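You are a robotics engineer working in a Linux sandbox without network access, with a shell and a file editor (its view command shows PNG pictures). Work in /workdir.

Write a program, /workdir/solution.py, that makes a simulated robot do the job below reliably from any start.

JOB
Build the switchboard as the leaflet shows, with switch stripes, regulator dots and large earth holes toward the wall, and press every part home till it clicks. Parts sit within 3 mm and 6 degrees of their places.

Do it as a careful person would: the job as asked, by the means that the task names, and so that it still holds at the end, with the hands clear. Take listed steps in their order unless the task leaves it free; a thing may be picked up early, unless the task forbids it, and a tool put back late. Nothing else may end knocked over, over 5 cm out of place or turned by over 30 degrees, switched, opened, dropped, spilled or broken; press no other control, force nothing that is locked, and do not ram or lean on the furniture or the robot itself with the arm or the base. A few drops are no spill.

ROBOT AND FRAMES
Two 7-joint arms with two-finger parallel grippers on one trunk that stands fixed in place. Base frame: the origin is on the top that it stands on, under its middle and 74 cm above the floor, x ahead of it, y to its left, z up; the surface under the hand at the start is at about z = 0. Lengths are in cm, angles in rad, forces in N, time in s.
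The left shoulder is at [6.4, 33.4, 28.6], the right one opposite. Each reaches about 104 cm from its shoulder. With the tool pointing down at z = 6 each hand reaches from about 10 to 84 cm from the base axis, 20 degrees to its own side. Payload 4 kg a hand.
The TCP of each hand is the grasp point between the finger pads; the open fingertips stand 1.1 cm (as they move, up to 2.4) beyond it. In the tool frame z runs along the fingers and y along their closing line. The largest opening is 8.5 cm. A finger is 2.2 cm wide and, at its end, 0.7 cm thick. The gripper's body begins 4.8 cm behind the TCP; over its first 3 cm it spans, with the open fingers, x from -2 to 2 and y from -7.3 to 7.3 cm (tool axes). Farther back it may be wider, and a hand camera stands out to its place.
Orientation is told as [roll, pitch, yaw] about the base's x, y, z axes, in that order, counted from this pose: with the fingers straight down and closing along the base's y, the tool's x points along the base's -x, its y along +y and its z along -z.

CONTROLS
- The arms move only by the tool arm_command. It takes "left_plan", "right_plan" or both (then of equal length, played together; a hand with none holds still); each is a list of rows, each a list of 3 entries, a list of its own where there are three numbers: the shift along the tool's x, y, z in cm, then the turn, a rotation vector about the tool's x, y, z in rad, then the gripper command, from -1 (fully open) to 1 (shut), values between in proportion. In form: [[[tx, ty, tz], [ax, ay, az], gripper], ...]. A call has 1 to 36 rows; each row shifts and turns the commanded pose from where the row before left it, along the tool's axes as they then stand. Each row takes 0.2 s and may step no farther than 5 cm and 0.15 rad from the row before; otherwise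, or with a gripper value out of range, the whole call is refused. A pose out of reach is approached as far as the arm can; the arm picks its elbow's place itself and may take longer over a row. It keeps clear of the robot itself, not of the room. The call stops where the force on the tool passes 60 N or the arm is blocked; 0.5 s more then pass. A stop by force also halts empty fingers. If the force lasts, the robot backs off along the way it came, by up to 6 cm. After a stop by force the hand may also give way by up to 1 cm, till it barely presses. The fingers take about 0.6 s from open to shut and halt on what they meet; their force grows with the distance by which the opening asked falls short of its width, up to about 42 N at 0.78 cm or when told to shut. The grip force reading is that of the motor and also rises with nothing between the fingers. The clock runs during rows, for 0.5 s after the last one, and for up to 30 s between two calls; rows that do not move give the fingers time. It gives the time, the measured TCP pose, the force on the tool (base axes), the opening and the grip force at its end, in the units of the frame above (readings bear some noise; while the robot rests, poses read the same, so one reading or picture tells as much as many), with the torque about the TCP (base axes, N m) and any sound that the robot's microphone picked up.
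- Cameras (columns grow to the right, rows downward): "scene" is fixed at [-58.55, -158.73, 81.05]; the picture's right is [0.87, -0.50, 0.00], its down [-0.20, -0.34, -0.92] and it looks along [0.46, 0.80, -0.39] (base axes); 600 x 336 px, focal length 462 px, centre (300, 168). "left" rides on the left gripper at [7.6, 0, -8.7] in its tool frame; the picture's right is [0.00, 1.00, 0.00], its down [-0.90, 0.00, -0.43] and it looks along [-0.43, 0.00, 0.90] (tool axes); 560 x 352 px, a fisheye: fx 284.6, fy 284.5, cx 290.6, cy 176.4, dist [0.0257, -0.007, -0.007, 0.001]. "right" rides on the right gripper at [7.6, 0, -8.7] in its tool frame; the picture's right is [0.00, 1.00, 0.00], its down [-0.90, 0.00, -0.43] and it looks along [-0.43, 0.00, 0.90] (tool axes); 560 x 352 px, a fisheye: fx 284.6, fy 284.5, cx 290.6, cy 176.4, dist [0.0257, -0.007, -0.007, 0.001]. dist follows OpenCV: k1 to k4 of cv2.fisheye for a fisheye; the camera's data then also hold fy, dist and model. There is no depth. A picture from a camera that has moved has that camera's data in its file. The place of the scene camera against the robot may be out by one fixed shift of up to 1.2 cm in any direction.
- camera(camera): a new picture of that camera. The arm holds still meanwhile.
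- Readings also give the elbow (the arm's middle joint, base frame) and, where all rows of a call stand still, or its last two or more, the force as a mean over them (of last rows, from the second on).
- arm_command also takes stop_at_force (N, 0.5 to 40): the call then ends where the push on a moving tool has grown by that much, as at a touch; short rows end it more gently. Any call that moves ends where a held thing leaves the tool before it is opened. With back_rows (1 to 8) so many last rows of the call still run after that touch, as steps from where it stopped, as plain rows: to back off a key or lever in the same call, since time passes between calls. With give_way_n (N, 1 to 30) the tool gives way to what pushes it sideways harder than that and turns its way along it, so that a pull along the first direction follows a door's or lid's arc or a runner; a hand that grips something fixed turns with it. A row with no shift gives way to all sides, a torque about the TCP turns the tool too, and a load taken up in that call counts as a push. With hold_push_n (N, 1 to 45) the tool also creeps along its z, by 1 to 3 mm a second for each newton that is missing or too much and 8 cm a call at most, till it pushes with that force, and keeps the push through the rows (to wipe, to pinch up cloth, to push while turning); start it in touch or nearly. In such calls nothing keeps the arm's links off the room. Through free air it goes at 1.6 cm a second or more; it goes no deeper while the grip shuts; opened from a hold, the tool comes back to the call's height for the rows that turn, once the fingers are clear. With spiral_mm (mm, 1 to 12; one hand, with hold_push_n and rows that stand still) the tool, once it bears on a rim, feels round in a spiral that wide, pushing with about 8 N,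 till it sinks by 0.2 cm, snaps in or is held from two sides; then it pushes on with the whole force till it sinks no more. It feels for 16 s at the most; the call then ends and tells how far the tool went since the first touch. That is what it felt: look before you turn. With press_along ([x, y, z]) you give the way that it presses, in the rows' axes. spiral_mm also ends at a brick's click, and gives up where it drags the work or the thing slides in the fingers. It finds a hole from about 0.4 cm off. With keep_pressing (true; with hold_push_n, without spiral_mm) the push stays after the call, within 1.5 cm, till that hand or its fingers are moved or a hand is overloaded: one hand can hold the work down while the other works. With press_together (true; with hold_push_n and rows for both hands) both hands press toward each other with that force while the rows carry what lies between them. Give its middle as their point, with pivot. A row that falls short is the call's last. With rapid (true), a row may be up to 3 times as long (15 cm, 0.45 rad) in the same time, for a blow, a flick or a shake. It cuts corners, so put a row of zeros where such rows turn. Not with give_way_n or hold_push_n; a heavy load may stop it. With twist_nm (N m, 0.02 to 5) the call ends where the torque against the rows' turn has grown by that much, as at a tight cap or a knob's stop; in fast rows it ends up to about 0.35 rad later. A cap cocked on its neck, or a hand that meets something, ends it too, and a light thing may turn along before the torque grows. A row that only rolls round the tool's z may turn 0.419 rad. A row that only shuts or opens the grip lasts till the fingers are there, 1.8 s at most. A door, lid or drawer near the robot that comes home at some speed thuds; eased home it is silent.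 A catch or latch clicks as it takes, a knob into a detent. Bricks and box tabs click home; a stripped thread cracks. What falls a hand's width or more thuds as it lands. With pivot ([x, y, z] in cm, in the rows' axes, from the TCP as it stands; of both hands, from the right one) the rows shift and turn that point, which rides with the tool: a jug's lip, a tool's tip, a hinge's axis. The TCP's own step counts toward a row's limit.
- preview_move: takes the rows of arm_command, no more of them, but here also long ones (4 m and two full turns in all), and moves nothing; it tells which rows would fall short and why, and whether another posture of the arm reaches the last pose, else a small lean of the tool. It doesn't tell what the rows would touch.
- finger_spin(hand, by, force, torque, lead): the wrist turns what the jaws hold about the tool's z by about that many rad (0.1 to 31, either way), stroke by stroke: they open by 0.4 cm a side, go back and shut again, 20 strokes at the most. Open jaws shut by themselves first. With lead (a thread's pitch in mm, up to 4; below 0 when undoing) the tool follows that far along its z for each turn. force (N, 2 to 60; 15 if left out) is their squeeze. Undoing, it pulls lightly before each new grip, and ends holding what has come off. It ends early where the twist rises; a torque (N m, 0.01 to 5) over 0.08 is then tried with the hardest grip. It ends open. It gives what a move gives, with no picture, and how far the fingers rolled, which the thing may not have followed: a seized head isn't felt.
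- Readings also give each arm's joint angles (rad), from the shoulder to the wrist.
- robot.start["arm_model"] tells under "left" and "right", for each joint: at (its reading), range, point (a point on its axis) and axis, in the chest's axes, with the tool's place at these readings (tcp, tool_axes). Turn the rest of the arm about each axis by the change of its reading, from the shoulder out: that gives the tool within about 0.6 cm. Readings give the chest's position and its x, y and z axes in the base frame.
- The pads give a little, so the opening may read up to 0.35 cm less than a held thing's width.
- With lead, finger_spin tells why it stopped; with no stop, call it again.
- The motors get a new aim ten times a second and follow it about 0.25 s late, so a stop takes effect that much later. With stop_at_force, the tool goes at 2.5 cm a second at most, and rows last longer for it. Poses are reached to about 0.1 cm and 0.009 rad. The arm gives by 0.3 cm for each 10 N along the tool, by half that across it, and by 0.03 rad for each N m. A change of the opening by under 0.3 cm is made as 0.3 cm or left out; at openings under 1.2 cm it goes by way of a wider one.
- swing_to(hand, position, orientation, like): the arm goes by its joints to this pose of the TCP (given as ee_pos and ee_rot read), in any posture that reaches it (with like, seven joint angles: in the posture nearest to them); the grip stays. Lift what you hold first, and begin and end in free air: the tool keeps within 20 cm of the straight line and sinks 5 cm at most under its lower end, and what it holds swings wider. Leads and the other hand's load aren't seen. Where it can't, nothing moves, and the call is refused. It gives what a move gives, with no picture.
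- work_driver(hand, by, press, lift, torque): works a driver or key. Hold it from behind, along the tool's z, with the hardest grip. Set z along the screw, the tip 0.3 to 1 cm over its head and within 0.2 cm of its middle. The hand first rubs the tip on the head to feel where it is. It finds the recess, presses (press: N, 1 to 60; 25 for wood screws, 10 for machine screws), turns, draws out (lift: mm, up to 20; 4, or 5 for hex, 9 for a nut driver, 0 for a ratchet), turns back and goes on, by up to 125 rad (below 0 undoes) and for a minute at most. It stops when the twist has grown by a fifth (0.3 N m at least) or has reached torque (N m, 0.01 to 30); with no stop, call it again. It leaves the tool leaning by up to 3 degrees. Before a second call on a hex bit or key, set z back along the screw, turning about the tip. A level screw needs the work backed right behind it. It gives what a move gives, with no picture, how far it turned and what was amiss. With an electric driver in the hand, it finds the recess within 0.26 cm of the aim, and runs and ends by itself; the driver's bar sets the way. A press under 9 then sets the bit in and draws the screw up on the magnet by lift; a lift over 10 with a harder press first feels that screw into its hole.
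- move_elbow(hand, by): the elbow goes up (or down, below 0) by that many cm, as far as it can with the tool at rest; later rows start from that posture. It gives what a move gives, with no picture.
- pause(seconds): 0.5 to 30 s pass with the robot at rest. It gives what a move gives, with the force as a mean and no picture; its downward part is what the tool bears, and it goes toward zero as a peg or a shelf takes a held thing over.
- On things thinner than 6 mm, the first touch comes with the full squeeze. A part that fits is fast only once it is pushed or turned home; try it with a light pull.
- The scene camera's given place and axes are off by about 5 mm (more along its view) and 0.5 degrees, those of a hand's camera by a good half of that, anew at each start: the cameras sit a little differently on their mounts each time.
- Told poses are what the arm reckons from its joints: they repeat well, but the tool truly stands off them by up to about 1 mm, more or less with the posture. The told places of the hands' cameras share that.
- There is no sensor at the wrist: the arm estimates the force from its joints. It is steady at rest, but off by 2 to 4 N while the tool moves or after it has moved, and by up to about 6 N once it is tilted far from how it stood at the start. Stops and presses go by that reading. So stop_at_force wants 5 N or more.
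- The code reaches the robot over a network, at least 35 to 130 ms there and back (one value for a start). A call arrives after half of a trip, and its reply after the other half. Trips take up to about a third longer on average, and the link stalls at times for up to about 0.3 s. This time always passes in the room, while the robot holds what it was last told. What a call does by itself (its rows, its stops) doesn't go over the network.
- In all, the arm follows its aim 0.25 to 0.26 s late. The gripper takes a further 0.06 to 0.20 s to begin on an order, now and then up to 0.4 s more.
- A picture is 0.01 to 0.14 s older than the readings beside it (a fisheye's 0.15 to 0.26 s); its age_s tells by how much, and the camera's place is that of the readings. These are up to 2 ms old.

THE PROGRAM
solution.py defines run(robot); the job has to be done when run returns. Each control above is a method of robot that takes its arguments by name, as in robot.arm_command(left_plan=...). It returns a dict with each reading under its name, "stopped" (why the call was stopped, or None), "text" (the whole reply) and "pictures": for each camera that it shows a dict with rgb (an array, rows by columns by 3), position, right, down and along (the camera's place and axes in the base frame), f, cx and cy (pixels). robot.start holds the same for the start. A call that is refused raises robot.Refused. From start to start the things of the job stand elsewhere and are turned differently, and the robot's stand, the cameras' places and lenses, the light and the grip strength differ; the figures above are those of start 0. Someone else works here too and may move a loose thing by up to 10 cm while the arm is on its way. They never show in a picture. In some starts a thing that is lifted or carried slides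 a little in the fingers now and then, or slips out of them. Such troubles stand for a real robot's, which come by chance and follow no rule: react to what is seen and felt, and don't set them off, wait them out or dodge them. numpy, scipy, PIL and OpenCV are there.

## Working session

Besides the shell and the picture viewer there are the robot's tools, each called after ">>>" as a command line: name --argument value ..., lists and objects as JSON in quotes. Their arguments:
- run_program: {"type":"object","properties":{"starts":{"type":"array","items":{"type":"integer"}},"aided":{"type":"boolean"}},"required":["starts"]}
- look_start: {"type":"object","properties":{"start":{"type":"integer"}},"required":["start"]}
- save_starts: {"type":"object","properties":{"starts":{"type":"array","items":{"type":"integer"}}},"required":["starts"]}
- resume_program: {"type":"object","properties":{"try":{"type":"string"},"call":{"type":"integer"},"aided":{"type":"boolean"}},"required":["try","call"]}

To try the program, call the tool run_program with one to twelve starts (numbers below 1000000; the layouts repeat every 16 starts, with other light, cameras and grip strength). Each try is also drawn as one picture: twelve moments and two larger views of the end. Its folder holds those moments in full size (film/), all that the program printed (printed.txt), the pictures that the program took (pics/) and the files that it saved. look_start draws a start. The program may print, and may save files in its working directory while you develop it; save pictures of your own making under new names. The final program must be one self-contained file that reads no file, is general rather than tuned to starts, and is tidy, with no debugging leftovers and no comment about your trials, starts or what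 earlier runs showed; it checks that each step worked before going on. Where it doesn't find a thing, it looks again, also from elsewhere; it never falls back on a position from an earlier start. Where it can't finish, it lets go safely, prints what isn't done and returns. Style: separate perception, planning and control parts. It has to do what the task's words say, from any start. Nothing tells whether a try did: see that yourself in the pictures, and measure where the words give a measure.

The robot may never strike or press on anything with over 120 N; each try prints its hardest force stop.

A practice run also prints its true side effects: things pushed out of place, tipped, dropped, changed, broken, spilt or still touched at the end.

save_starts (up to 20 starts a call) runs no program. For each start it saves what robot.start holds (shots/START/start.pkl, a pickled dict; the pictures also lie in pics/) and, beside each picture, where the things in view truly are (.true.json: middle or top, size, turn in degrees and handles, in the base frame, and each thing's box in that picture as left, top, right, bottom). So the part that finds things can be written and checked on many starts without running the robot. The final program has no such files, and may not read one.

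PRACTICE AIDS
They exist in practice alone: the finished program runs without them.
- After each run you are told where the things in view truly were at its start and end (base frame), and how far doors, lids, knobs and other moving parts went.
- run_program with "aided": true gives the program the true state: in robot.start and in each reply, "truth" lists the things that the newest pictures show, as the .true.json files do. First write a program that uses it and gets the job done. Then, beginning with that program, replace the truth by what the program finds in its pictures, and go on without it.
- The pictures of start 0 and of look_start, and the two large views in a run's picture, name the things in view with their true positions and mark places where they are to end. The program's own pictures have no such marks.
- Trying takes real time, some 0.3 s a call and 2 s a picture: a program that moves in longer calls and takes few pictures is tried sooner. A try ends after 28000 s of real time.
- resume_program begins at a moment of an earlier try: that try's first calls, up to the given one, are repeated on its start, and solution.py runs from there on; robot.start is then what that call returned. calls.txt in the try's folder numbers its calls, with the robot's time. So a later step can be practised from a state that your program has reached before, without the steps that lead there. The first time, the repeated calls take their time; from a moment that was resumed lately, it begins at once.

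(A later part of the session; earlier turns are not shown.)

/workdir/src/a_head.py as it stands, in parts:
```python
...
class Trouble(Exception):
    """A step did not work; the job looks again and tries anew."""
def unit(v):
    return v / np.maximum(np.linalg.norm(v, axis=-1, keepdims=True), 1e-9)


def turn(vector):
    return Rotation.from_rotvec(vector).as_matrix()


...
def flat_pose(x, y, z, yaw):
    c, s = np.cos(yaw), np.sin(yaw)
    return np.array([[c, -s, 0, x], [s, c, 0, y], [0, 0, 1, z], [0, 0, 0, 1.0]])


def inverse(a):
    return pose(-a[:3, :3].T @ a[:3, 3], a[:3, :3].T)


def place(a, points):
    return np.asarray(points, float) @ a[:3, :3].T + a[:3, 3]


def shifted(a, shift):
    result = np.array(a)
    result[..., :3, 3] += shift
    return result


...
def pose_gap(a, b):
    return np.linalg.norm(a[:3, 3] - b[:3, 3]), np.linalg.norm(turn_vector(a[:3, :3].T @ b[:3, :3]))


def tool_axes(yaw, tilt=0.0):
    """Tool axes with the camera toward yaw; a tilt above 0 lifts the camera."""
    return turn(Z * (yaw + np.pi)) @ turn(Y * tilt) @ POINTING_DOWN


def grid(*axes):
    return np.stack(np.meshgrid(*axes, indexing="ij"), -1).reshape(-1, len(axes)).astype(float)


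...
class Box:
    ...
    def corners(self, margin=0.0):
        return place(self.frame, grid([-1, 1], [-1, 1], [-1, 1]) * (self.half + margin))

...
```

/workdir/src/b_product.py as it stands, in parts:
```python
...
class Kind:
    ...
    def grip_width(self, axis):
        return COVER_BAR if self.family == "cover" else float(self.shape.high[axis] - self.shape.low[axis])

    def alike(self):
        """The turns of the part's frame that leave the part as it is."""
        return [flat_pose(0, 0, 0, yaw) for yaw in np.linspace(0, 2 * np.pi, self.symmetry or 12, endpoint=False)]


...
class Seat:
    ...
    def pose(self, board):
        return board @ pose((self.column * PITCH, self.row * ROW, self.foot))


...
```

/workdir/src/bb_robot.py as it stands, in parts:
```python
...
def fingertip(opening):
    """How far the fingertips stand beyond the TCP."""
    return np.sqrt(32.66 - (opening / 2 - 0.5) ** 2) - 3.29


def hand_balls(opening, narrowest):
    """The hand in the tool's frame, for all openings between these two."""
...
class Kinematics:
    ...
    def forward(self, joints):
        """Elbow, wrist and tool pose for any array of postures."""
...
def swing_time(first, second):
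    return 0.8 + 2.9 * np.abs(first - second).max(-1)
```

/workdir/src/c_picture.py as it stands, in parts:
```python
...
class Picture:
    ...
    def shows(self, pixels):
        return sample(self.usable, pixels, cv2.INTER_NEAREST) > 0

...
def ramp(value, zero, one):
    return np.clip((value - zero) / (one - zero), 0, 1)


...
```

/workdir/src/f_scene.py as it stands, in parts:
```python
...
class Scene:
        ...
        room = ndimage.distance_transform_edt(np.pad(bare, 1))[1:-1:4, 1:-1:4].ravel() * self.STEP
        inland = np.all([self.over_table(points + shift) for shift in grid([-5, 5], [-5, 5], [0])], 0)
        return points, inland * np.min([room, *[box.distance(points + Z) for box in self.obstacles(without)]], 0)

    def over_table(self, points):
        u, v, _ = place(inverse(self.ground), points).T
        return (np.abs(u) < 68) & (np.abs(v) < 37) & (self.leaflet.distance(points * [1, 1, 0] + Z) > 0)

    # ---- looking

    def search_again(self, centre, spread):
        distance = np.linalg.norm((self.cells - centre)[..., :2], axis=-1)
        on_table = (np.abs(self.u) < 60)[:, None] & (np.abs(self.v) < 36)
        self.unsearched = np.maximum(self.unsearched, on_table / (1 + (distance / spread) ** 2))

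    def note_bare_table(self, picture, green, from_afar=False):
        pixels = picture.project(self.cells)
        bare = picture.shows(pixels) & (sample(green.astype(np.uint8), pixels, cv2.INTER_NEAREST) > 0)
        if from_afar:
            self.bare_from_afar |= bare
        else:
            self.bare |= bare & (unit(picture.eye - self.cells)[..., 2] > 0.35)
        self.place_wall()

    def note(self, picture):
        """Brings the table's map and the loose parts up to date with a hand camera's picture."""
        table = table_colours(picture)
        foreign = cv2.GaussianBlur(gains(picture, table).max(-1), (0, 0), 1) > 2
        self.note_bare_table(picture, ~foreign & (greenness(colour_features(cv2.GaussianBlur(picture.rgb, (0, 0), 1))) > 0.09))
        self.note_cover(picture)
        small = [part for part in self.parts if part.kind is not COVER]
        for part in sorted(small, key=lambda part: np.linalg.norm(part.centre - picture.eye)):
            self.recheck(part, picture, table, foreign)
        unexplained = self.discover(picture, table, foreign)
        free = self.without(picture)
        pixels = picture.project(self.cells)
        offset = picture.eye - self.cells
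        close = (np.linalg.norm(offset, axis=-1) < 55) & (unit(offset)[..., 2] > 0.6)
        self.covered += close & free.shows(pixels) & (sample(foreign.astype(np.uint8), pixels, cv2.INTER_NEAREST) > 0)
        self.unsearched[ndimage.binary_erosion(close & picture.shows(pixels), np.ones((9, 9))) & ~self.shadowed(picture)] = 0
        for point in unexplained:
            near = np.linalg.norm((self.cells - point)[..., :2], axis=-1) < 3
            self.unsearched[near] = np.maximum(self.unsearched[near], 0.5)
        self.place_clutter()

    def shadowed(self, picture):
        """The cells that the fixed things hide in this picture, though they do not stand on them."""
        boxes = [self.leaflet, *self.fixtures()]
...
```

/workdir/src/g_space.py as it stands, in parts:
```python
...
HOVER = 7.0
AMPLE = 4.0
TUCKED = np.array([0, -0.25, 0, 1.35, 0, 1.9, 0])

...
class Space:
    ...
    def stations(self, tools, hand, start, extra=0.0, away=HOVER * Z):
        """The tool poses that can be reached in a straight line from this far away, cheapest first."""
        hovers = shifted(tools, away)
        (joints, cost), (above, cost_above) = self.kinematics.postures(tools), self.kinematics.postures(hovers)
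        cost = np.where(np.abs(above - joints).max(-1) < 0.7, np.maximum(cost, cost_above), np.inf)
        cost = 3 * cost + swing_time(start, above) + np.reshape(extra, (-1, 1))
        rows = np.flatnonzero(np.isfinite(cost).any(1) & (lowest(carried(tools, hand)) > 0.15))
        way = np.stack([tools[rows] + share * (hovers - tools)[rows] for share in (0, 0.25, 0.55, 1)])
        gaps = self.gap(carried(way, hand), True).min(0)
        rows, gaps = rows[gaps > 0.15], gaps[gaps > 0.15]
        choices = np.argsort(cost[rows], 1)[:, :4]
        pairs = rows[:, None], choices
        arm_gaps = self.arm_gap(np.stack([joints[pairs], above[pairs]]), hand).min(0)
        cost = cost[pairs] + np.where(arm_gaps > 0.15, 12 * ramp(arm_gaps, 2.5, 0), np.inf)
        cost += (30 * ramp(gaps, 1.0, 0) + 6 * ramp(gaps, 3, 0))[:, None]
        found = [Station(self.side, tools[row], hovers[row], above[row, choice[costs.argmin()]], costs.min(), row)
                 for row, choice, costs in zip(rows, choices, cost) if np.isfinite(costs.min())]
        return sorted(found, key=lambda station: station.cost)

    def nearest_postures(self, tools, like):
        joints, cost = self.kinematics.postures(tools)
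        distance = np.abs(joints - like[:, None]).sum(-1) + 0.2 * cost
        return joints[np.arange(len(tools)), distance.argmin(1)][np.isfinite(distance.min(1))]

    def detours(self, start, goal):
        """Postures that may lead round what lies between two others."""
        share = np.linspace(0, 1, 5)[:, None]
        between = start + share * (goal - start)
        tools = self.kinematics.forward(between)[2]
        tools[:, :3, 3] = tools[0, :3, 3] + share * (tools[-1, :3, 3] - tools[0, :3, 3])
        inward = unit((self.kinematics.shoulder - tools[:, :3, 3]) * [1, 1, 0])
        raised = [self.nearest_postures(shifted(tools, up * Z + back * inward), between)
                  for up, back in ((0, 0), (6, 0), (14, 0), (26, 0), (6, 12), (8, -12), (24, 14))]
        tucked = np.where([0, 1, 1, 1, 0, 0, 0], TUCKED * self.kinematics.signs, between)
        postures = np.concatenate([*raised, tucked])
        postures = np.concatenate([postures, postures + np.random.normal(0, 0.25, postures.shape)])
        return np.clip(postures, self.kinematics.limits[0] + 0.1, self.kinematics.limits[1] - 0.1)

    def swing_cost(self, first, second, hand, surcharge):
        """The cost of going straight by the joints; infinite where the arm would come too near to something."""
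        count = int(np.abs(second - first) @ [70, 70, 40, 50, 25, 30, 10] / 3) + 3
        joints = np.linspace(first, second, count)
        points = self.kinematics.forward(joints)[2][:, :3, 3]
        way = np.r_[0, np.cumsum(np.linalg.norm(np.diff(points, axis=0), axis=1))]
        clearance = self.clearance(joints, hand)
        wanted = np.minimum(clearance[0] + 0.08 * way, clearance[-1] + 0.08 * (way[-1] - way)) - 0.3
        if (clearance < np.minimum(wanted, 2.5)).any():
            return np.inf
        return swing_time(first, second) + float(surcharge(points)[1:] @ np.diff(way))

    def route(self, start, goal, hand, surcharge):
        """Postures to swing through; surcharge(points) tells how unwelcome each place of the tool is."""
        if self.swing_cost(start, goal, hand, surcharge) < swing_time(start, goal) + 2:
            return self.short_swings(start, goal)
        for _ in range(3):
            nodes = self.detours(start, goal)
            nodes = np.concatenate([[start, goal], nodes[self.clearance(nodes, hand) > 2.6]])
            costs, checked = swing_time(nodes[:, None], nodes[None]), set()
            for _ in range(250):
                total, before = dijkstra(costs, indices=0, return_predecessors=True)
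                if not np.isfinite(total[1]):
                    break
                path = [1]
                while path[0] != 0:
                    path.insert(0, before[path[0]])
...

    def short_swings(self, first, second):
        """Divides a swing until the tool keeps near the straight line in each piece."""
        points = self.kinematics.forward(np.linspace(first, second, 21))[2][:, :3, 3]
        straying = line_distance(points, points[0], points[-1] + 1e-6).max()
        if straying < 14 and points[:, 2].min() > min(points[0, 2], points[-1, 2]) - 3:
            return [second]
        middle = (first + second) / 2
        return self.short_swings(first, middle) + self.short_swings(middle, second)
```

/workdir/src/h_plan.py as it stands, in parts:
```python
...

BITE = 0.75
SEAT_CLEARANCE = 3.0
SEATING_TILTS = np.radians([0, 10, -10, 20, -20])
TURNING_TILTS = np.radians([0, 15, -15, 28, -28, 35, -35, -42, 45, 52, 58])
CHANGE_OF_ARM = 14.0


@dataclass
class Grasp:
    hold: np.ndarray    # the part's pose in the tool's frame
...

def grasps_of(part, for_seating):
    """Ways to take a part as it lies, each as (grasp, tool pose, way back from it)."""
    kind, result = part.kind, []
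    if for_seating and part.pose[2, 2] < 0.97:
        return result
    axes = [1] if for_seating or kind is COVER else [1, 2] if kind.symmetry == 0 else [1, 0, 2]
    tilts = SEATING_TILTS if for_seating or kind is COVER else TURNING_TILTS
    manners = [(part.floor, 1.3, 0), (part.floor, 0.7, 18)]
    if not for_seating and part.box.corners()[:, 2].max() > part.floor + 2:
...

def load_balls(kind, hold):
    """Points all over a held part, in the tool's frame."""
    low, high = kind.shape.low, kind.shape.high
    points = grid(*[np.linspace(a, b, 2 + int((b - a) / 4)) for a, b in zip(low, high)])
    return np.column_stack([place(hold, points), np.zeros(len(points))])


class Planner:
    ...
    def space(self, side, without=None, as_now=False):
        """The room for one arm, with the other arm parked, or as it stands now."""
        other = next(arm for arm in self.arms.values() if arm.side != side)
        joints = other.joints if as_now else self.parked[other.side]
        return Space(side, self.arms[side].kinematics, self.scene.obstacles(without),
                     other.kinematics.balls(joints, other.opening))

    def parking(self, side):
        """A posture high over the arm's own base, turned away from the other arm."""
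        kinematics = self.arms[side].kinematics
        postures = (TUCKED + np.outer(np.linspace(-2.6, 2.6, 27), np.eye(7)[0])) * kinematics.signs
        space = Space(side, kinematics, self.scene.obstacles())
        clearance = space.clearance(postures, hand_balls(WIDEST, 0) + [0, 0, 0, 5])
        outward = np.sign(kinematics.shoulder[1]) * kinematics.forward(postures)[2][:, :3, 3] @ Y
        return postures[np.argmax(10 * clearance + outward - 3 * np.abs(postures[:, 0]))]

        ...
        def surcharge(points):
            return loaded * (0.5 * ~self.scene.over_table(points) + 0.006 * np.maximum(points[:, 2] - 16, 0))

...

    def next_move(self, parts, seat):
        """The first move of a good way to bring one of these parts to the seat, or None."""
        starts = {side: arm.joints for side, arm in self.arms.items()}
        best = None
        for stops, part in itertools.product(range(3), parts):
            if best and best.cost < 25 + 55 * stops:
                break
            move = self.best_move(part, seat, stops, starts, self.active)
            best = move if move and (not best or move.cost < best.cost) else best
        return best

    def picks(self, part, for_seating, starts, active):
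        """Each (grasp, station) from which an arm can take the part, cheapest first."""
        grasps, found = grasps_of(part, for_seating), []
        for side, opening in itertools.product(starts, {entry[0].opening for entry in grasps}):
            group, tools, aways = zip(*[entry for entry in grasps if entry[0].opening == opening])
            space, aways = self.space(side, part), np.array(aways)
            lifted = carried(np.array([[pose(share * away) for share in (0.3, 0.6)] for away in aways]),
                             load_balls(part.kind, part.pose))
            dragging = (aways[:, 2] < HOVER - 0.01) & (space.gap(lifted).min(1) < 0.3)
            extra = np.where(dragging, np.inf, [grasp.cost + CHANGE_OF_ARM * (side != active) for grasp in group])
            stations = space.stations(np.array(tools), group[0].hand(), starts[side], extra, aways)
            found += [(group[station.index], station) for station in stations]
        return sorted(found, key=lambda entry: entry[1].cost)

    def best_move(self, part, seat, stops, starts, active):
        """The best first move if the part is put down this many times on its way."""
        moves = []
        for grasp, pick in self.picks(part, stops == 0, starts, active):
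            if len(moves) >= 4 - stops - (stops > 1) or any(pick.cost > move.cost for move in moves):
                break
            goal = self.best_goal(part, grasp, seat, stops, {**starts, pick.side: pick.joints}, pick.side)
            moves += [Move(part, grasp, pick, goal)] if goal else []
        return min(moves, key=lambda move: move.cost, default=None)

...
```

```bash
cd /workdir; python - <<'EOF'
p='/workdir/src/g_space.py'; s=open(p).read()
s=s.replace("TUCKED = np.array([0, -0.25, 0, 1.35, 0, 1.9, 0])","TUCKED = np.array([0, -0.05, 0, 1.25, 0, 1.9, 0])")
a=s.index("    def detours"); b=s.index("    def short_swings")
s=s[:a]+'''    def detours(self, start, goal):
        """Postures that may lead round what lies between two others."""
        share = np.linspace(0, 1, 5)[:, None]
        between = start + share * (goal - start)
        tools = self.kinematics.forward(between)[2]
        tools[:, :3, 3] = tools[0, :3, 3] + share * (tools[-1, :3, 3] - tools[0, :3, 3])
        inward = unit((self.kinematics.shoulder - tools[:, :3, 3]) * [1, 1, 0])
        shifts = [up * Z + back * inward for up, back in ((0, 0), (6, 0), (14, 0), (26, 0), (6, 12), (8, -12), (24, 14))]
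        moved = [self.nearest_postures(shifted(tools, shift), between) for shift in shifts + [5 * Z + 14 * X]]
        tucked = np.where([0, 1, 1, 1, 0, 0, 0], TUCKED * self.kinematics.signs, between)
        swung = [end + np.outer([-0.6, -0.3, 0.3, 0.6], np.eye(7)[0]) for end in (start, goal)]
        postures = np.concatenate([*moved, tucked, *swung])
        postures = np.concatenate([postures, postures + np.random.normal(0, 0.25, postures.shape)])
        return np.clip(postures, self.kinematics.limits[0] + 0.1, self.kinematics.limits[1] - 0.1)

    def swing_cost(self, first, second, hand, surcharge, margin):
        """The cost of going straight by the joints; infinite where the arm would come too near to something."""
        count = int(np.abs(second - first) @ [70, 70, 40, 50, 25, 30, 10] / 3) + 3
        joints = np.linspace(first, second, count)
        points = self.kinematics.forward(joints)[2][:, :3, 3]
        way = np.r_[0, np.cumsum(np.linalg.norm(np.diff(points, axis=0), axis=1))]
        clearance = self.clearance(joints, hand)
        wanted = np.minimum(clearance[0] + 0.08 * way, clearance[-1] + 0.08 * (way[-1] - way)) - 0.3
        if (clearance < np.minimum(wanted, margin)).any():
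            return np.inf
        return swing_time(first, second) + float(surcharge(points)[1:] @ np.diff(way))

    def route(self, start, goal, hand, surcharge):
        """Postures to swing through; surcharge(points) tells how unwelcome each place of the tool is."""
        if self.swing_cost(start, goal, hand, surcharge, 2.5) < swing_time(start, goal) + 2:
            return self.short_swings(start, goal)
        for margin in (2.5, 2.0, 1.2, 0.8, 0.8):
            nodes = self.detours(start, goal)
            nodes = np.concatenate([[start, goal], nodes[self.clearance(nodes, hand) > margin]])
            path = cheapest_path(swing_time(nodes[:, None], nodes[None]),
                                 lambda a, b: self.swing_cost(nodes[a], nodes[b], hand, surcharge, margin))
            if path:
                return [joints for a, b in path for joints in self.short_swings(nodes[a], nodes[b])]
        raise Trouble("there is no clear way for the arm")

'''+s[b:]
s=s.replace('''@dataclass
class Station''','''def cheapest_path(costs, true_cost):
    """The steps from node 0 to node 1, or None. The hopeful costs are corrected as steps come into question."""
    checked = set()
    while len(checked) < 800:
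        total, before = dijkstra(costs, indices=0, return_predecessors=True)
        if not np.isfinite(total[1]):
            break
        steps = [(before[1], 1)]
        while steps[0][0] != 0:
            steps.insert(0, (before[steps[0][0]], steps[0][0]))
        if checked.issuperset(steps):
            return steps
        for a, b in set(steps) - checked:
            costs[a, b] = costs[b, a] = true_cost(a, b)
            checked |= {(a, b), (b, a)}
    return None


@dataclass
class Station''')
s=s.replace('''        cost = 3 * cost + swing_time(start, above) + np.reshape(extra, (-1, 1))
''','''        wrists = place_each(tools, -self.kinematics.hand_length * Z)
        across = ramp(wrists[:, 0], 20, 0) * ramp(wrists[:, 1] * np.sign(self.kinematics.shoulder[1]), 20, 5)
        cost = 3 * cost + swing_time(start, above) + (extra + 25 * across)[:, None]
''').replace("place_each(tools, -self.kinematics.hand_length * Z)","tools[:, :3, 3] - self.kinematics.hand_length * tools[:, :3, 2]")
open(p,'w').write(s)

p='/workdir/src/h_plan.py'; s=open(p).read()
a=s.index("def grasps_of"); b=s.index("def load_balls")
s=s[:a]+'''def grasps_of(part, for_seating, cramped):
    """Ways to take a part as it lies, each as (grasp, tool pose, way back from it).

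    For cramped places the fingers may also open less, stay higher or lean to one side.
    """
    kind, result = part.kind, []
    shallow = for_seating or kind is COVER
    if for_seating and part.pose[2, 2] < 0.97:
        return result
    manners = [(1.3, 0, 0, 0)] + [(0.7, 0, 0, 18)] * cramped
    if cramped and not shallow and part.box.corners()[:, 2].max() > part.floor + 2:
        manners += [(1.3, 1.25, 0, 25), (0.7, 1.25, 0, 40), (1.0, 0.8, 0.2, 50), (1.0, 0.8, -0.2, 50)]
    frames = [part.pose @ alike for alike in kind.alike()] if for_seating or kind.symmetry == 0 else [part.pose]
    for at, axis in itertools.product(frames, [1] if shallow else [1, 2] if kind.symmetry == 0 else [1, 0, 2]):
        if abs(at[2, axis]) > 0.2:
            continue
        width = kind.grip_width(axis)
        point = place(at, kind.shape.centre if axis == 2 else kind.grip_point)
        yaws = np.arctan2(at[1, axis], at[0, axis]) + np.array([0.5, -0.5]) * np.pi
        for yaw, tilt, manner in itertools.product(yaws, SEATING_TILTS if shallow else TURNING_TILTS, manners):
            spare, height, lean, cost = manner
            corner = 1.1 * abs(np.sin(tilt))
            depth = (BITE - corner) / np.cos(tilt) if shallow else 1.1
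            lift = max(0, part.floor + height + 0.25 - (point[2] - depth * np.cos(tilt) - corner))
            back = pose((depth - fingertip(width)) * Z)
            hold = inverse(pose(point + lift * Z, tool_axes(yaw, tilt)) @ back) @ at
            tool = pose(point + lift * Z, turn(lean * flat_pose(0, 0, 0, yaw)[:3, 0]) @ tool_axes(yaw, tilt)) @ back
            cost += 330 * abs(tilt) if shallow else 6 * abs(tilt) + 15 * (axis == 2)
            cost += 40 * sum(gap < 1.5 and angle < 0.2 for gap, angle in (pose_gap(tool, bad) for bad in part.failed))
            grasp = Grasp(hold, width, width + spare, for_seating, cost)
            result.append((grasp, tool, HOVER * Z))
            if cramped and abs(tilt) > 0.3:
                result.append((replace(grasp, cost=cost + 10), tool, -HOVER * tool[:3, 2]))
    return result


'''+s[b:]
s=s.replace("TURNING_TILTS = np.radians([0, 15, -15, 28,","TURNING_TILTS = np.radians([0, 10, -10, 20, -20, 28,")
a=s.index("    def next_move"); b=s.index("        for side, opening in")
s=s[:a]+'''    def next_move(self, parts, seat):
        """The first move of a good way to bring one of these parts to the seat, or None."""
        starts = {side: arm.joints for side, arm in self.arms.items()}
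        best = None
        for (stops, cramped, good_enough), part in itertools.product(SEARCHES, parts):
            if best and best.cost < good_enough:
                break
            move = self.best_move(part, seat, stops, starts, self.active, cramped)
            best = move if move and (not best or move.cost < best.cost) else best
        return best

    def picks(self, part, for_seating, cramped, starts, active):
        """Each (grasp, station) from which an arm can take the part, cheapest first."""
        grasps, found = grasps_of(part, for_seating, cramped), []
'''+s[b:]
s=s.replace("def best_move(self, part, seat, stops, starts, active):","def best_move(self, part, seat, stops, starts, active, cramped=False):").replace("self.picks(part, stops == 0, starts, active)","self.picks(part, stops == 0, cramped, starts, active)")
s=s.replace("CHANGE_OF_ARM = 14.0\n","""CHANGE_OF_ARM = 14.0
# Searches in their order: put-downs on the way, cramped grasps, and the cost at which an earlier find will do.
SEARCHES = [(0, False, 25), (0, True, 50), (1, False, 65), (1, True, 100), (2, False, 115), (2, True, 160)]
""")
s=s.replace("        return postures[np.argmax(10 * clearance + outward - 3 * np.abs(postures[:, 0]))]","        return postures[np.argmax(10 * clearance + outward - 6 * np.abs(postures[:, 0]))]")
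open(p,'w').write(s)
EOF
cat > dev/offline.sh <<'EOF'
cd /workdir; (timeout 550 python dev/t6.py 0 1 2 3 4 5 6 7 > /tmp/a.txt 2>&1 &  timeout 550 python dev/t6.py 8 9 10 11 12 13 14 15 > /tmp/b.txt 2>&1; wait); cat /tmp/a.txt /tmp/b.txt | python -c "
import sys,re
for l in sys.stdin:
    if '{' not in l: print(l.rstrip()); continue
    h,t=l.split('}'); w=t.split(); print(h+'}',len(w),'moves',sum(a[0]!=b[0] for a,b in zip(w,w[1:])),'switches',*[x for x in w if not re.match(r'.*(>S0|>T)',x) or re.match(r'.*\((1[3-9]\d|[2-9]\d\d)',x)])
"
EOF
bash dev/offline.sh
```

```text
0 {'plan': 9, 'route': 1, 'swing': 324, 'n': 94} 30 moves 3 switches lwhi-20>T-20(139)
1 {'plan': 16, 'route': 2, 'swing': 381, 'n': 102} 30 moves 3 switches rwhi-10>T-10(143) lred-28>T58(133)
2 {'plan': 9, 'route': 4, 'swing': 350, 'n': 104} 29 moves 4 switches lout-10>S-10(93)
3 {'plan': 11, 'route': 5, 'swing': 373, 'n': 110} 29 moves 3 switches rwhi58>T58(173) rind-20>T-20(150)
4 {'plan': 7, 'route': 2, 'swing': 322, 'n': 95} 28 moves 2 switches
5 {'plan': 7, 'route': 2, 'swing': 350, 'n': 97} 30 moves 2 switches lred20>T20(196)
6 {'plan': 9, 'route': 3, 'swing': 395, 'n': 106} 32 moves 4 switches
('left', array([-2.2 , -0.05,  0.  ,  1.25,  0.  ,  1.9 ,  0.  ]), array([ 1.47,  0.82,  0.  ,  1.72, -1.47, -0.47,  0.93]), array([3., 3.]), array([[-10.68,  56.09,  51.06],
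       [ 26.71, -30.55,   9.55]]), False)
7 {'plan': 4, 'route': 1, 'swing': 133, 'n': 33} 17 moves 9 switches TROUBLE there is no clear way for the arm
8 {'plan': 10, 'route': 4, 'swing': 405, 'n': 112} 31 moves 6 switches lred35>T35(154)
9 {'plan': 9, 'route': 4, 'swing': 418, 'n': 117} 28 moves 7 switches lwhi-20>T-20(135) lwhi-35>T51(148)
10 {'plan': 16, 'route': 1, 'swing': 341, 'n': 93} 32 moves 1 switches rwhi0>T0(148) rwhi-10>S-10(74) rreg-10>S-10(79) rreg-10>S-10(71) lcov-10>S-10(130)
11 {'plan': 14, 'route': 3, 'swing': 361, 'n': 93} 31 moves 3 switches rred-10>T-10(256) lred-35>T51(175)
12 {'plan': 12, 'route': 5, 'swing': 396, 'n': 102} 30 moves 3 switches
13 {'plan': 10, 'route': 1, 'swing': 324, 'n': 95} 30 moves 1 switches rwhi-28>T58(131)
14 {'plan': 11, 'route': 2, 'swing': 323, 'n': 92} 29 moves 1 switches rwhi-28>T58(161)
15 {'plan': 7, 'route': 5, 'swing': 373, 'n': 102} 28 moves 3 switches
```

```bash
cd /workdir; python - <<'EOF'
p='/workdir/src/g_space.py'; s=open(p).read()
s=s.replace("TUCKED = np.array([0, -0.05, 0, 1.25, 0, 1.9, 0])","TUCKED = np.array([[0, -0.05, 0, 1.25, 0, 1.9, 0], [0, -0.3, 0, 1.25, 0, 1.9, 0]])")
s=s.replace('''        tucked = np.where([0, 1, 1, 1, 0, 0, 0], TUCKED * self.kinematics.signs, between)
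''','''        tucked = [np.where([0, 1, 1, 1, 1, 1, 0], tuck * self.kinematics.signs, between) for tuck in TUCKED]
''').replace("[*moved, tucked, *swung]","[*moved, *tucked, *swung]")
open(p,'w').write(s)
p='/workdir/src/h_plan.py'; s=open(p).read()
s=s.replace("postures = (TUCKED + np.outer(np.linspace(-2.6, 2.6, 27), np.eye(7)[0])) * kinematics.signs","postures = np.array([tuck + heading * np.eye(7)[0] for tuck in TUCKED for heading in np.linspace(-2, 2, 21)])\n        postures *= kinematics.signs")
s=s.replace("""        outward = np.sign(kinematics.shoulder[1]) * kinematics.forward(postures)[2][:, :3, 3] @ Y
        return postures[np.argmax(10 * clearance + outward - 6 * np.abs(postures[:, 0]))]""","""        elbow, wrist, _ = kinematics.forward(postures)
        outward = np.sign(kinematics.shoulder[1]) * (elbow + 0.7 * wrist)[:, 1]
        return postures[np.argmax(10 * clearance + outward - 4 * np.abs(postures[:, 0]))]""")
s+='''
    # ---- looking

    def view_stations(self, side, eyes, yaws, tilts):
        """Tool poses that put the camera at each of these points with each yaw and tilt, as far as possible."""
        arm = self.arms[side]
        tools = np.array([pose(eye, tool_axes(yaw, tilt)) @ pose(-arm.camera[:3, 3])
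                          for eye, yaw, tilt in zip(eyes, yaws, tilts)])
        hand = hand_balls(WIDEST, WIDEST) + [0, 0, 0, 2]
        return self.space(side).stations(tools, hand, arm.joints, CHANGE_OF_ARM * (side != self.active), 0 * Z)

    def views_of(self, side, point, yaws, distances=(24, 32)):
        """Stations from which the camera looks at the point, just past the fingers."""
        yaws, tilts, distances = grid(yaws, np.radians([0, 20, -15, 45]), distances).T
        eyes = [point - distance * tool_axes(yaw, tilt) @ SIGHT_LINE for yaw, tilt, distance in zip(yaws, tilts, distances)]
        stations = [replace(station, cost=station.cost + 8 * abs(tilts[station.index]) + 0.5 * distances[station.index])
                    for station in self.view_stations(side, eyes, yaws, tilts)]
        return sorted(stations, key=lambda station: station.cost)

    def best_survey(self, sides):
        """The station that shows most of the unsearched table for its cost, and how many square cm it shows."""
        cells, weights = self.scene.unsearched_cells()
        places = grid(np.arange(-50, 51, 12.5), np.arange(-36, 37, 12), [36, 46], np.arange(8) * np.pi / 4, [0.1, 0.5])
        offers = [(0.0, 0.0, None)]
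        for side in sides:
            arm = self.arms[side]
            stations = self.view_stations(side, place(self.scene.ground, places[:, :3]), places[:, 3], places[:, 4])
            for station in stations[:400]:
                area = weights @ self.scene.searchable(replace(arm.blank, frame=station.tool @ arm.camera), cells)
                offers.append((area / (station.cost + 15), area, station))
        return max(offers, key=lambda offer: offer[0])[:0:-1]
'''
s=s.replace("BITE = 0.75\n","BITE = 0.75\nSIGHT_LINE = unit(np.array([-0.3, 0, 0.95]))\n")
open(p,'w').write(s)
EOF
sed -n 150,215p src/f_scene.py; cat runs/009_start0/solution.py | tail -60; cat runs/009_start0/printed.txt | cut -c1-260 | head -50
```

```text
    def __init__(self, board):
        self.board = board
        self.boards = {}          # the board as each arm has measured it
        self.parts, self.seated, self.clutter = [], [], []
        self.battens = None
        self.ground = shifted(board, -board[2, 3] * Z)
        self.u, self.v = np.arange(-75, 75, self.STEP), np.arange(-50, 55, self.STEP)
        self.cells = place(self.ground, grid(self.u, self.v, [0])).reshape(len(self.u), len(self.v), 3)
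        self.bare, self.bare_from_afar = np.zeros((2,) + self.cells.shape[:2], bool)
        self.covered = np.zeros(self.bare.shape, int)
        self.unsearched = np.zeros(self.bare.shape)
        self.search_again(board[:3, 3], 40)
        self.stands = grid(np.arange(-18, 18.1, 0.5), np.arange(15, 28.1, 0.5), np.radians(np.arange(-12, 13, 2)))
        self.stand_scores = np.zeros(len(self.stands))
        self.leaflet = self.wall = None

    # ---- what stands in the way

    def fixtures(self):
        top = -self.board[2, 3]
        return [Box.between(self.board, (-11.4, -8.2, top), (11.4, 8.2, 0)),
                Box.between(self.board, (-14.2, -10.4, top), (14.2, 10.4, top + 1.3)),
                Box.between(self.board, (4.3, 8, top), (6.8, 11, top + 4.2))]

    def seated_boxes(self):
        return [seat.kind.shape.box(seat.pose(self.board)) for seat in self.seated]

    def obstacles(self, without=None):
        boxes = [self.leaflet, self.wall, *self.fixtures(), *self.seated_boxes(), *self.clutter]
        boxes += [part.box for part in self.parts if without is None or part.identity is not without.identity]
        return boxes + ([] if self.battens is None else [self.battens])

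    def note_leaflet(self, picture):
        distance = np.linalg.norm(picture.eye - place(self.ground, (0, 25, 10)))
        self.stand_scores += leaflet_evidence(picture, self.ground, self.stands) * min(1, 45 / distance) ** 2
        u, v, yaw = self.stands[self.stand_scores.argmax()]
        sheet = self.ground @ flat_pose(u, v, 0, yaw) @ pose(axes=turn(X * LEAFLET_LEAN))
        half = LEAFLET_WIDTH / 2 + 0.7
        self.leaflet = Box.between(sheet, (-half, 0, -14), (half, LEAFLET_HEIGHT + 1.5, 0.7))

    def place_wall(self):
        """Puts the wall right behind the farthest bare table that has been seen."""
        wide = ndimage.binary_opening(self.bare | self.bare_from_afar, np.ones((9, 9)))
        wall = max(self.v[wide.any(0)].max(initial=0) - 2, 36)
        self.wall = Box.between(self.ground, (-300, wall, -50), (300, wall + 100, 250))

    def place_clutter(self):
        """Boxes around whatever else was seen to stand on the table."""
        unknown = (self.covered > 0) & ~self.bare & (np.abs(self.u) < 70)[:, None] & (np.abs(self.v) < 38)
        labels, count = ndimage.label(ndimage.binary_opening(unknown, np.ones((4, 4))))
        self.clutter = []
        for index, region in enumerate(ndimage.find_objects(labels), 1):
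            points = self.cells[region][labels[region] == index][:, :2].astype(np.float32)
            (x, y), (width, length), angle = cv2.minAreaRect(points)
            box = Box(flat_pose(x, y, 2.5, np.radians(angle)), np.array([width / 2 + 0.7, length / 2 + 0.7, 2.5]))
            if 9 < max(width, length) < 30 and all(box.distance(part.centre) > 2 for part in self.parts):
                self.clutter.append(box)

    def room(self, without):
        """Points of the table, and the distance from each to anything that is not known to be bare table."""
        bare = ndimage.binary_closing(self.bare, np.ones((3, 3)))
        points = self.cells[::4, ::4].reshape(-1, 3)
        room = ndimage.distance_transform_edt(np.pad(bare, 1))[1:-1:4, 1:-1:4].ravel() * self.STEP
        inland = np.all([self.over_table(points + shift) for shift in grid([-5, 5], [-5, 5], [0])], 0)
        return points, inland * np.min([room, *[box.distance(points + Z) for box in self.obstacles(without)]], 0)

class Arm:
    def __init__(s,robot,side):
        s.r=robot; s.side=side; s.g=-1.; s.take(robot.start); s.sync(); s.kin=Kin(MODEL[side],np.array(robot.start['chest position']))
    def sync(s): s.ap,s.aR=s.p.copy(),s.R.copy()
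    def take(s,rep,tag=None):
        s.rep=rep; s.p=np.array(rep[s.side+'_ee_pos'],float); s.R=rot_of(rep[s.side+'_ee_rot']); s.q=np.array(rep[s.side+'_joint angles'])
        if tag:
            extra={k:v for k,v in rep.items() if not k.startswith(('left_','right_','chest','text','truth','pictures','left joints','right joints')) and v is not None}
            extra={k:(v[:40] if k=='stopped' else v) for k,v in extra.items() if not k.startswith('stopped in')}
            if tag not in ('go','swing','grip') or len(extra)>1: print(tag,s.p,'lag',round(s.p[2]-s.ap[2],2),'F',rep[s.side+'_ft_force'],'o',rep[s.side+'_opening'],extra)
        if rep['stopped']: s.sync()
        return rep
    def go(s,q,Q=None,o=None,step=4.5,still=1,tag='go',**kw):
        p,R=s.ap,s.aR; Q=R if Q is None else Q; q=np.asarray(q,float); rows=[]
        if o is not None: s.g=gcmd(o)
        rv=Rot.from_matrix(R.T@Q).as_rotvec(); n=int(max(1,np.ceil(np.linalg.norm(q-p)/step),np.ceil(np.linalg.norm(rv)/.14))); d=(q-p)/n
        for i in range(n):
            rows.append([list(map(float,R.T@d)),list(map(float,rv/n)),s.g]); R=R@Rot.from_rotvec(rv/n).as_matrix()
        rows+=[[[0,0,0],[0,0,0],s.g]]*still
        s.ap,s.aR=q,Q
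        return s.take(s.r.arm_command(**{s.side+'_plan':rows},**kw),tag)
    def grip(s,o): return s.go(s.ap,o=o,still=0,tag='grip')
    def swing(s,p,R):
        p=np.asarray(p,float); q=s.kin.ik(p,R); q0=s.q; s.ap,s.aR=p,R; t=s.rep['t']
        rep=s.take(s.r.swing_to(hand=s.side,position=list(map(float,p)),orientation=list(map(float,rpy_of(R))),like=list(map(float,q))),'swing')
        if 0: print('    dq',np.round(q-q0,2),'dt',round(rep['t']-t,1),'miss',np.round(s.q-q,2),'fk',np.round(s.kin.fk(s.q)[0]-s.p,2))
    def shot(s,name):
        rep=s.r.camera(camera=s.side); rep['pose']=(s.p,s.R); pickle.dump(rep,open(name+'.pkl','wb')); s.truth=rep.get('truth'); return rep
    def near(s,p,kind=''):
        T=s.truth['things'] if isinstance(s.truth,dict) else s.truth
        t=min([t for t in T if kind in t['name']] or T,key=lambda t:np.linalg.norm(np.array(t['centre'])[:2]-np.asarray(p)[:2])+(5 if 'cover' in t['name'] else 0)); print('   truth',t['name'][:9],t['centre'],t['yaw'],t['tilt'],t['foot_top_z']); return t
def run(robot):
    L=Arm(robot,'left'); A=Arm(robot,'right'); L.g=1.;A.g=gcmd(2.2)
    B=np.array([30.05,-14.97,5.15]); BR=Rz(-1.578)
    def slot(u,v): return B+BR@[u*2.3,v*3.75,0]
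    def push(H,tg,kind,fs=(15,25,35,45),**kw):
        for f in fs:
            rep=H.go(H.ap,still=4,hold_push_n=f,tag='push%d'%f,**kw); H.sync()
            if rep.get('heard'): break
        H.shot('d'); H.near(tg,kind)
    def up(H,d):
        p=H.p+UP*d
        if H.go(p)['stopped']: H.go(p)
    tg=slot(3,1); L.grip(3.7); up(L,4); L.grip(0); L.go(tg+UP*(.9+1.6+2.4+.3)); push(L,tg,'grip',(8,14,20,26,32,38,45)); up(L,1); L.grip(4.5); L.go(tg+UP*(.9+.4+2.3)); L.grip(0)
    for k in range(3): L.go(L.ap+UP*.15,tag='pull')
    L.shot('p'); L.near(tg,'grip'); L.go(L.ap-UP*.45); L.grip(4); up(L,12)
    L.swing([35,55,25],tool(np.pi))
    name='lens'; tg=slot(-.5,-1); d=1.7; H=A; R=tool(np.pi); p=np.array([15.7,32.3,.4+tip(d)])
    H.go(H.ap+UP*max(0,20-H.ap[2]),o=d+2); H.swing([35,0,20],R); H.swing(p+UP*10+[4,0,0],R)
    H.go(p+UP*5); H.shot(name+'f'); H.go(p,step=1,tag='at'); H.grip(0); H.go(p+UP*10+[4,0,0],tag='up'); H.shot(name+'g')
    q=tg+UP*(p[2]+.9+1.0)+[.15,0,0]; R=tool(np.pi)
    H.swing(q+UP*8,R); H.go(q,still=2); H.shot(name+'h'); H.near(tg,name)
    push(H,tg,name,(5,8))
    H.grip(d+1); up(H,4); H.shot(name+'k'); H.near(tg,name); H.grip(0); H.go(tg+UP*(.9+1.4+2.4+.5)); push(H,tg,name,(8,14,20,26,32,38,45)); up(H,12)
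    H=A; name='cover'; R=tool(np.radians(-89+180)); p=np.array([37,-49.5,1.5+tip(3)])
    H.go(H.ap,o=5); H.swing(p+UP*14,R); H.go(p+UP*5); H.shot(name+'f'); H.go(p,step=1); H.grip(0); H.go(p+UP*14,tag='up'); H.shot(name+'g')
    q=B+UP*(tip(3)+3); H.swing(q+UP*8,tool(-1.578+np.pi)); H.go(q,still=2); H.shot(name+'h'); H.near(B,'d cover')
    H.go(q-UP*3,step=.2,stop_at_force=6); H.shot(name+'i'); H.near(B,'d cover'); H.grip(3.8); H.go(H.ap+UP*5); H.shot(name+'j'); H.near(B,'d cover')
    H.grip(0); z=B+UP*(.7+2.4); H.go(z+UP*1); push(H,B,'d cover',(8,14,20,26,32,38,45))
    up(H,12); H.shot(name+'k'); H.near(B,'d cover')
push8 [ 33.8  -22.    10.22] lag -0.13 F [1.2, 1.0, 9.5] o 0.0 {'t': 242.2}
push14 [ 33.81 -22.    10.21] lag -0.01 F [0.2, 2.9, 13.9] o 0.0 {'t': 243.8}
push20 [ 33.81 -22.    10.2 ] lag -0.01 F [-0.8, 5.2, 20.2] o 0.0 {'t': 245.4}
push26 [ 33.81 -22.01  10.19] lag -0.01 F [-1.9, 7.5, 25.8] o 0.0 {'t': 247.0}
push32 [ 33.81 -21.97  10.08] lag -0.11 F [-2.9, 10.1, 31.2] o 0.0 {'t': 248.6, 'heard': 'snap'}
   truth regulator [33.8, -21.9, 6.9] 75.0 0 [6.1, 7.7]
pull [ 33.76 -21.96   7.39] lag -1.51 F [-1.7, -0.8, 9.4] o 4.48 {'t': 255.3}
pull [ 33.76 -21.96   7.39] lag -1.66 F [-0.9, -1.6, 6.4] o 4.48 {'t': 256.3}
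pull [ 33.76 -21.96   7.39] lag -1.81 F [-0.7, -2.4, 4.7] o 4.48 {'t': 257.3}
   truth regulator [33.8, -21.9, 6.9] 75.0 0 [6.1, 7.7]
go [ 33.73 -21.88  17.41] lag -1.98 F [1.8, -0.3, 0.1] o 4.48 {'t': 261.4, 'heard': 'pop'}
go [17.2  32.28  9.74] lag 1.93 F [0.9, 1.0, 1.8] o 3.69 {'t': 277.1, 'right hand out of reach, approached as far as the arm can': "row 2 (row 2: the arm would meet the robot's body; short by 2.4 cm and 0.0 rad)"}
at [17.2  32.3   4.67] lag 1.86 F [0.7, 1.4, 2.2] o 3.69 {'t': 279.0}
up [21.25 32.28 14.8 ] lag 1.99 F [2.1, 2.6, 3.1] o 0.0 {'t': 281.5}
   truth orange le [15.7, 32.3, 0.7] 74.0 0 [0.0, 1.4]
push5 [ 26.47 -13.81   9.55] lag -0.31 F [1.5, 1.7, 1.7] o 0.0 {'t': 289.3}
push8 [ 26.5  -13.78   9.16] lag -0.39 F [0.8, 0.0, 7.4] o 0.0 {'t': 290.9}
   truth orange le [15.7, 32.3, 0.7] 74.0 0 [0.0, 1.4]
   truth orange le [15.7, 32.3, 0.7] 74.0 0 [0.0, 1.4]
push8 [ 26.21 -13.85   9.14] lag -1.21 F [-0.3, -0.6, 9.3] o 0.0 {'t': 297.3}
push14 [ 26.21 -13.85   9.14] lag 0.0 F [-0.8, -0.8, 12.0] o 0.0 {'t': 298.9}
push20 [ 26.21 -13.85   9.14] lag 0.0 F [-1.7, -2.0, 20.2] o 0.0 {'t': 300.5}
push26 [ 26.21 -13.84   9.13] lag -0.01 F [-2.5, -2.8, 25.6] o 0.0 {'t': 302.1}
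push32 [ 26.21 -13.84   9.13] lag 0.0 F [-3.2, -3.6, 31.2] o 0.0 {'t': 303.7}
push38 [ 26.21 -13.84   9.12] lag -0.01 F [-4.0, -4.7, 39.3] o 0.0 {'t': 305.3}
push45 [ 26.21 -13.84   9.12] lag 0.0 F [-4.6, -5.3, 44.8] o 0.0 {'t': 306.8}
   truth orange le [15.7, 32.3, 0.7] 74.0 0 [0.0, 1.4]
up [ 36.96 -49.53  17.88] lag 0.04 F [1.7, 1.8, -0.5] o 2.79 {'t': 320.2}
   truth switchboa [30.1, -14.9, 8.6] -90.0 0 [8.2, 9.0]
go [ 30.07 -14.97   8.43] lag 0.94 F [0.2, 0.6, 2.1] o 2.79 {'stopped': 'stopped in row 12 (right hand): the forc', 't': 328.9}
   truth switchboa [30.1, -14.9, 6.5] -90.0 0 [6.2, 6.9]
   truth switchboa [30.0, -15.0, 5.7] -90.0 0 [5.3, 6.0]
push8 [ 30.03 -15.02   8.55] lag -0.7 F [1.6, 1.4, 1.1] o 0.0 {'t': 334.8}
push14 [ 30.05 -14.96   8.34] lag -0.21 F [0.6, -0.8, 12.8] o 0.0 {'t': 336.3}
push20 [ 30.05 -14.96   8.33] lag -0.01 F [0.0, -0.2, 19.9] o 0.0 {'t': 337.9}
push26 [ 29.99 -14.94   8.25] lag -0.08 F [-1.6, -0.5, 23.1] o 0.0 {'t': 339.5, 'heard': 'snap'}
   truth switchboa [30.0, -15.0, 5.6] -90.0 0 [5.2, 5.9]
   truth switchboa [30.0, -15.0, 5.6] -90.0 0 [5.2, 5.9]
```

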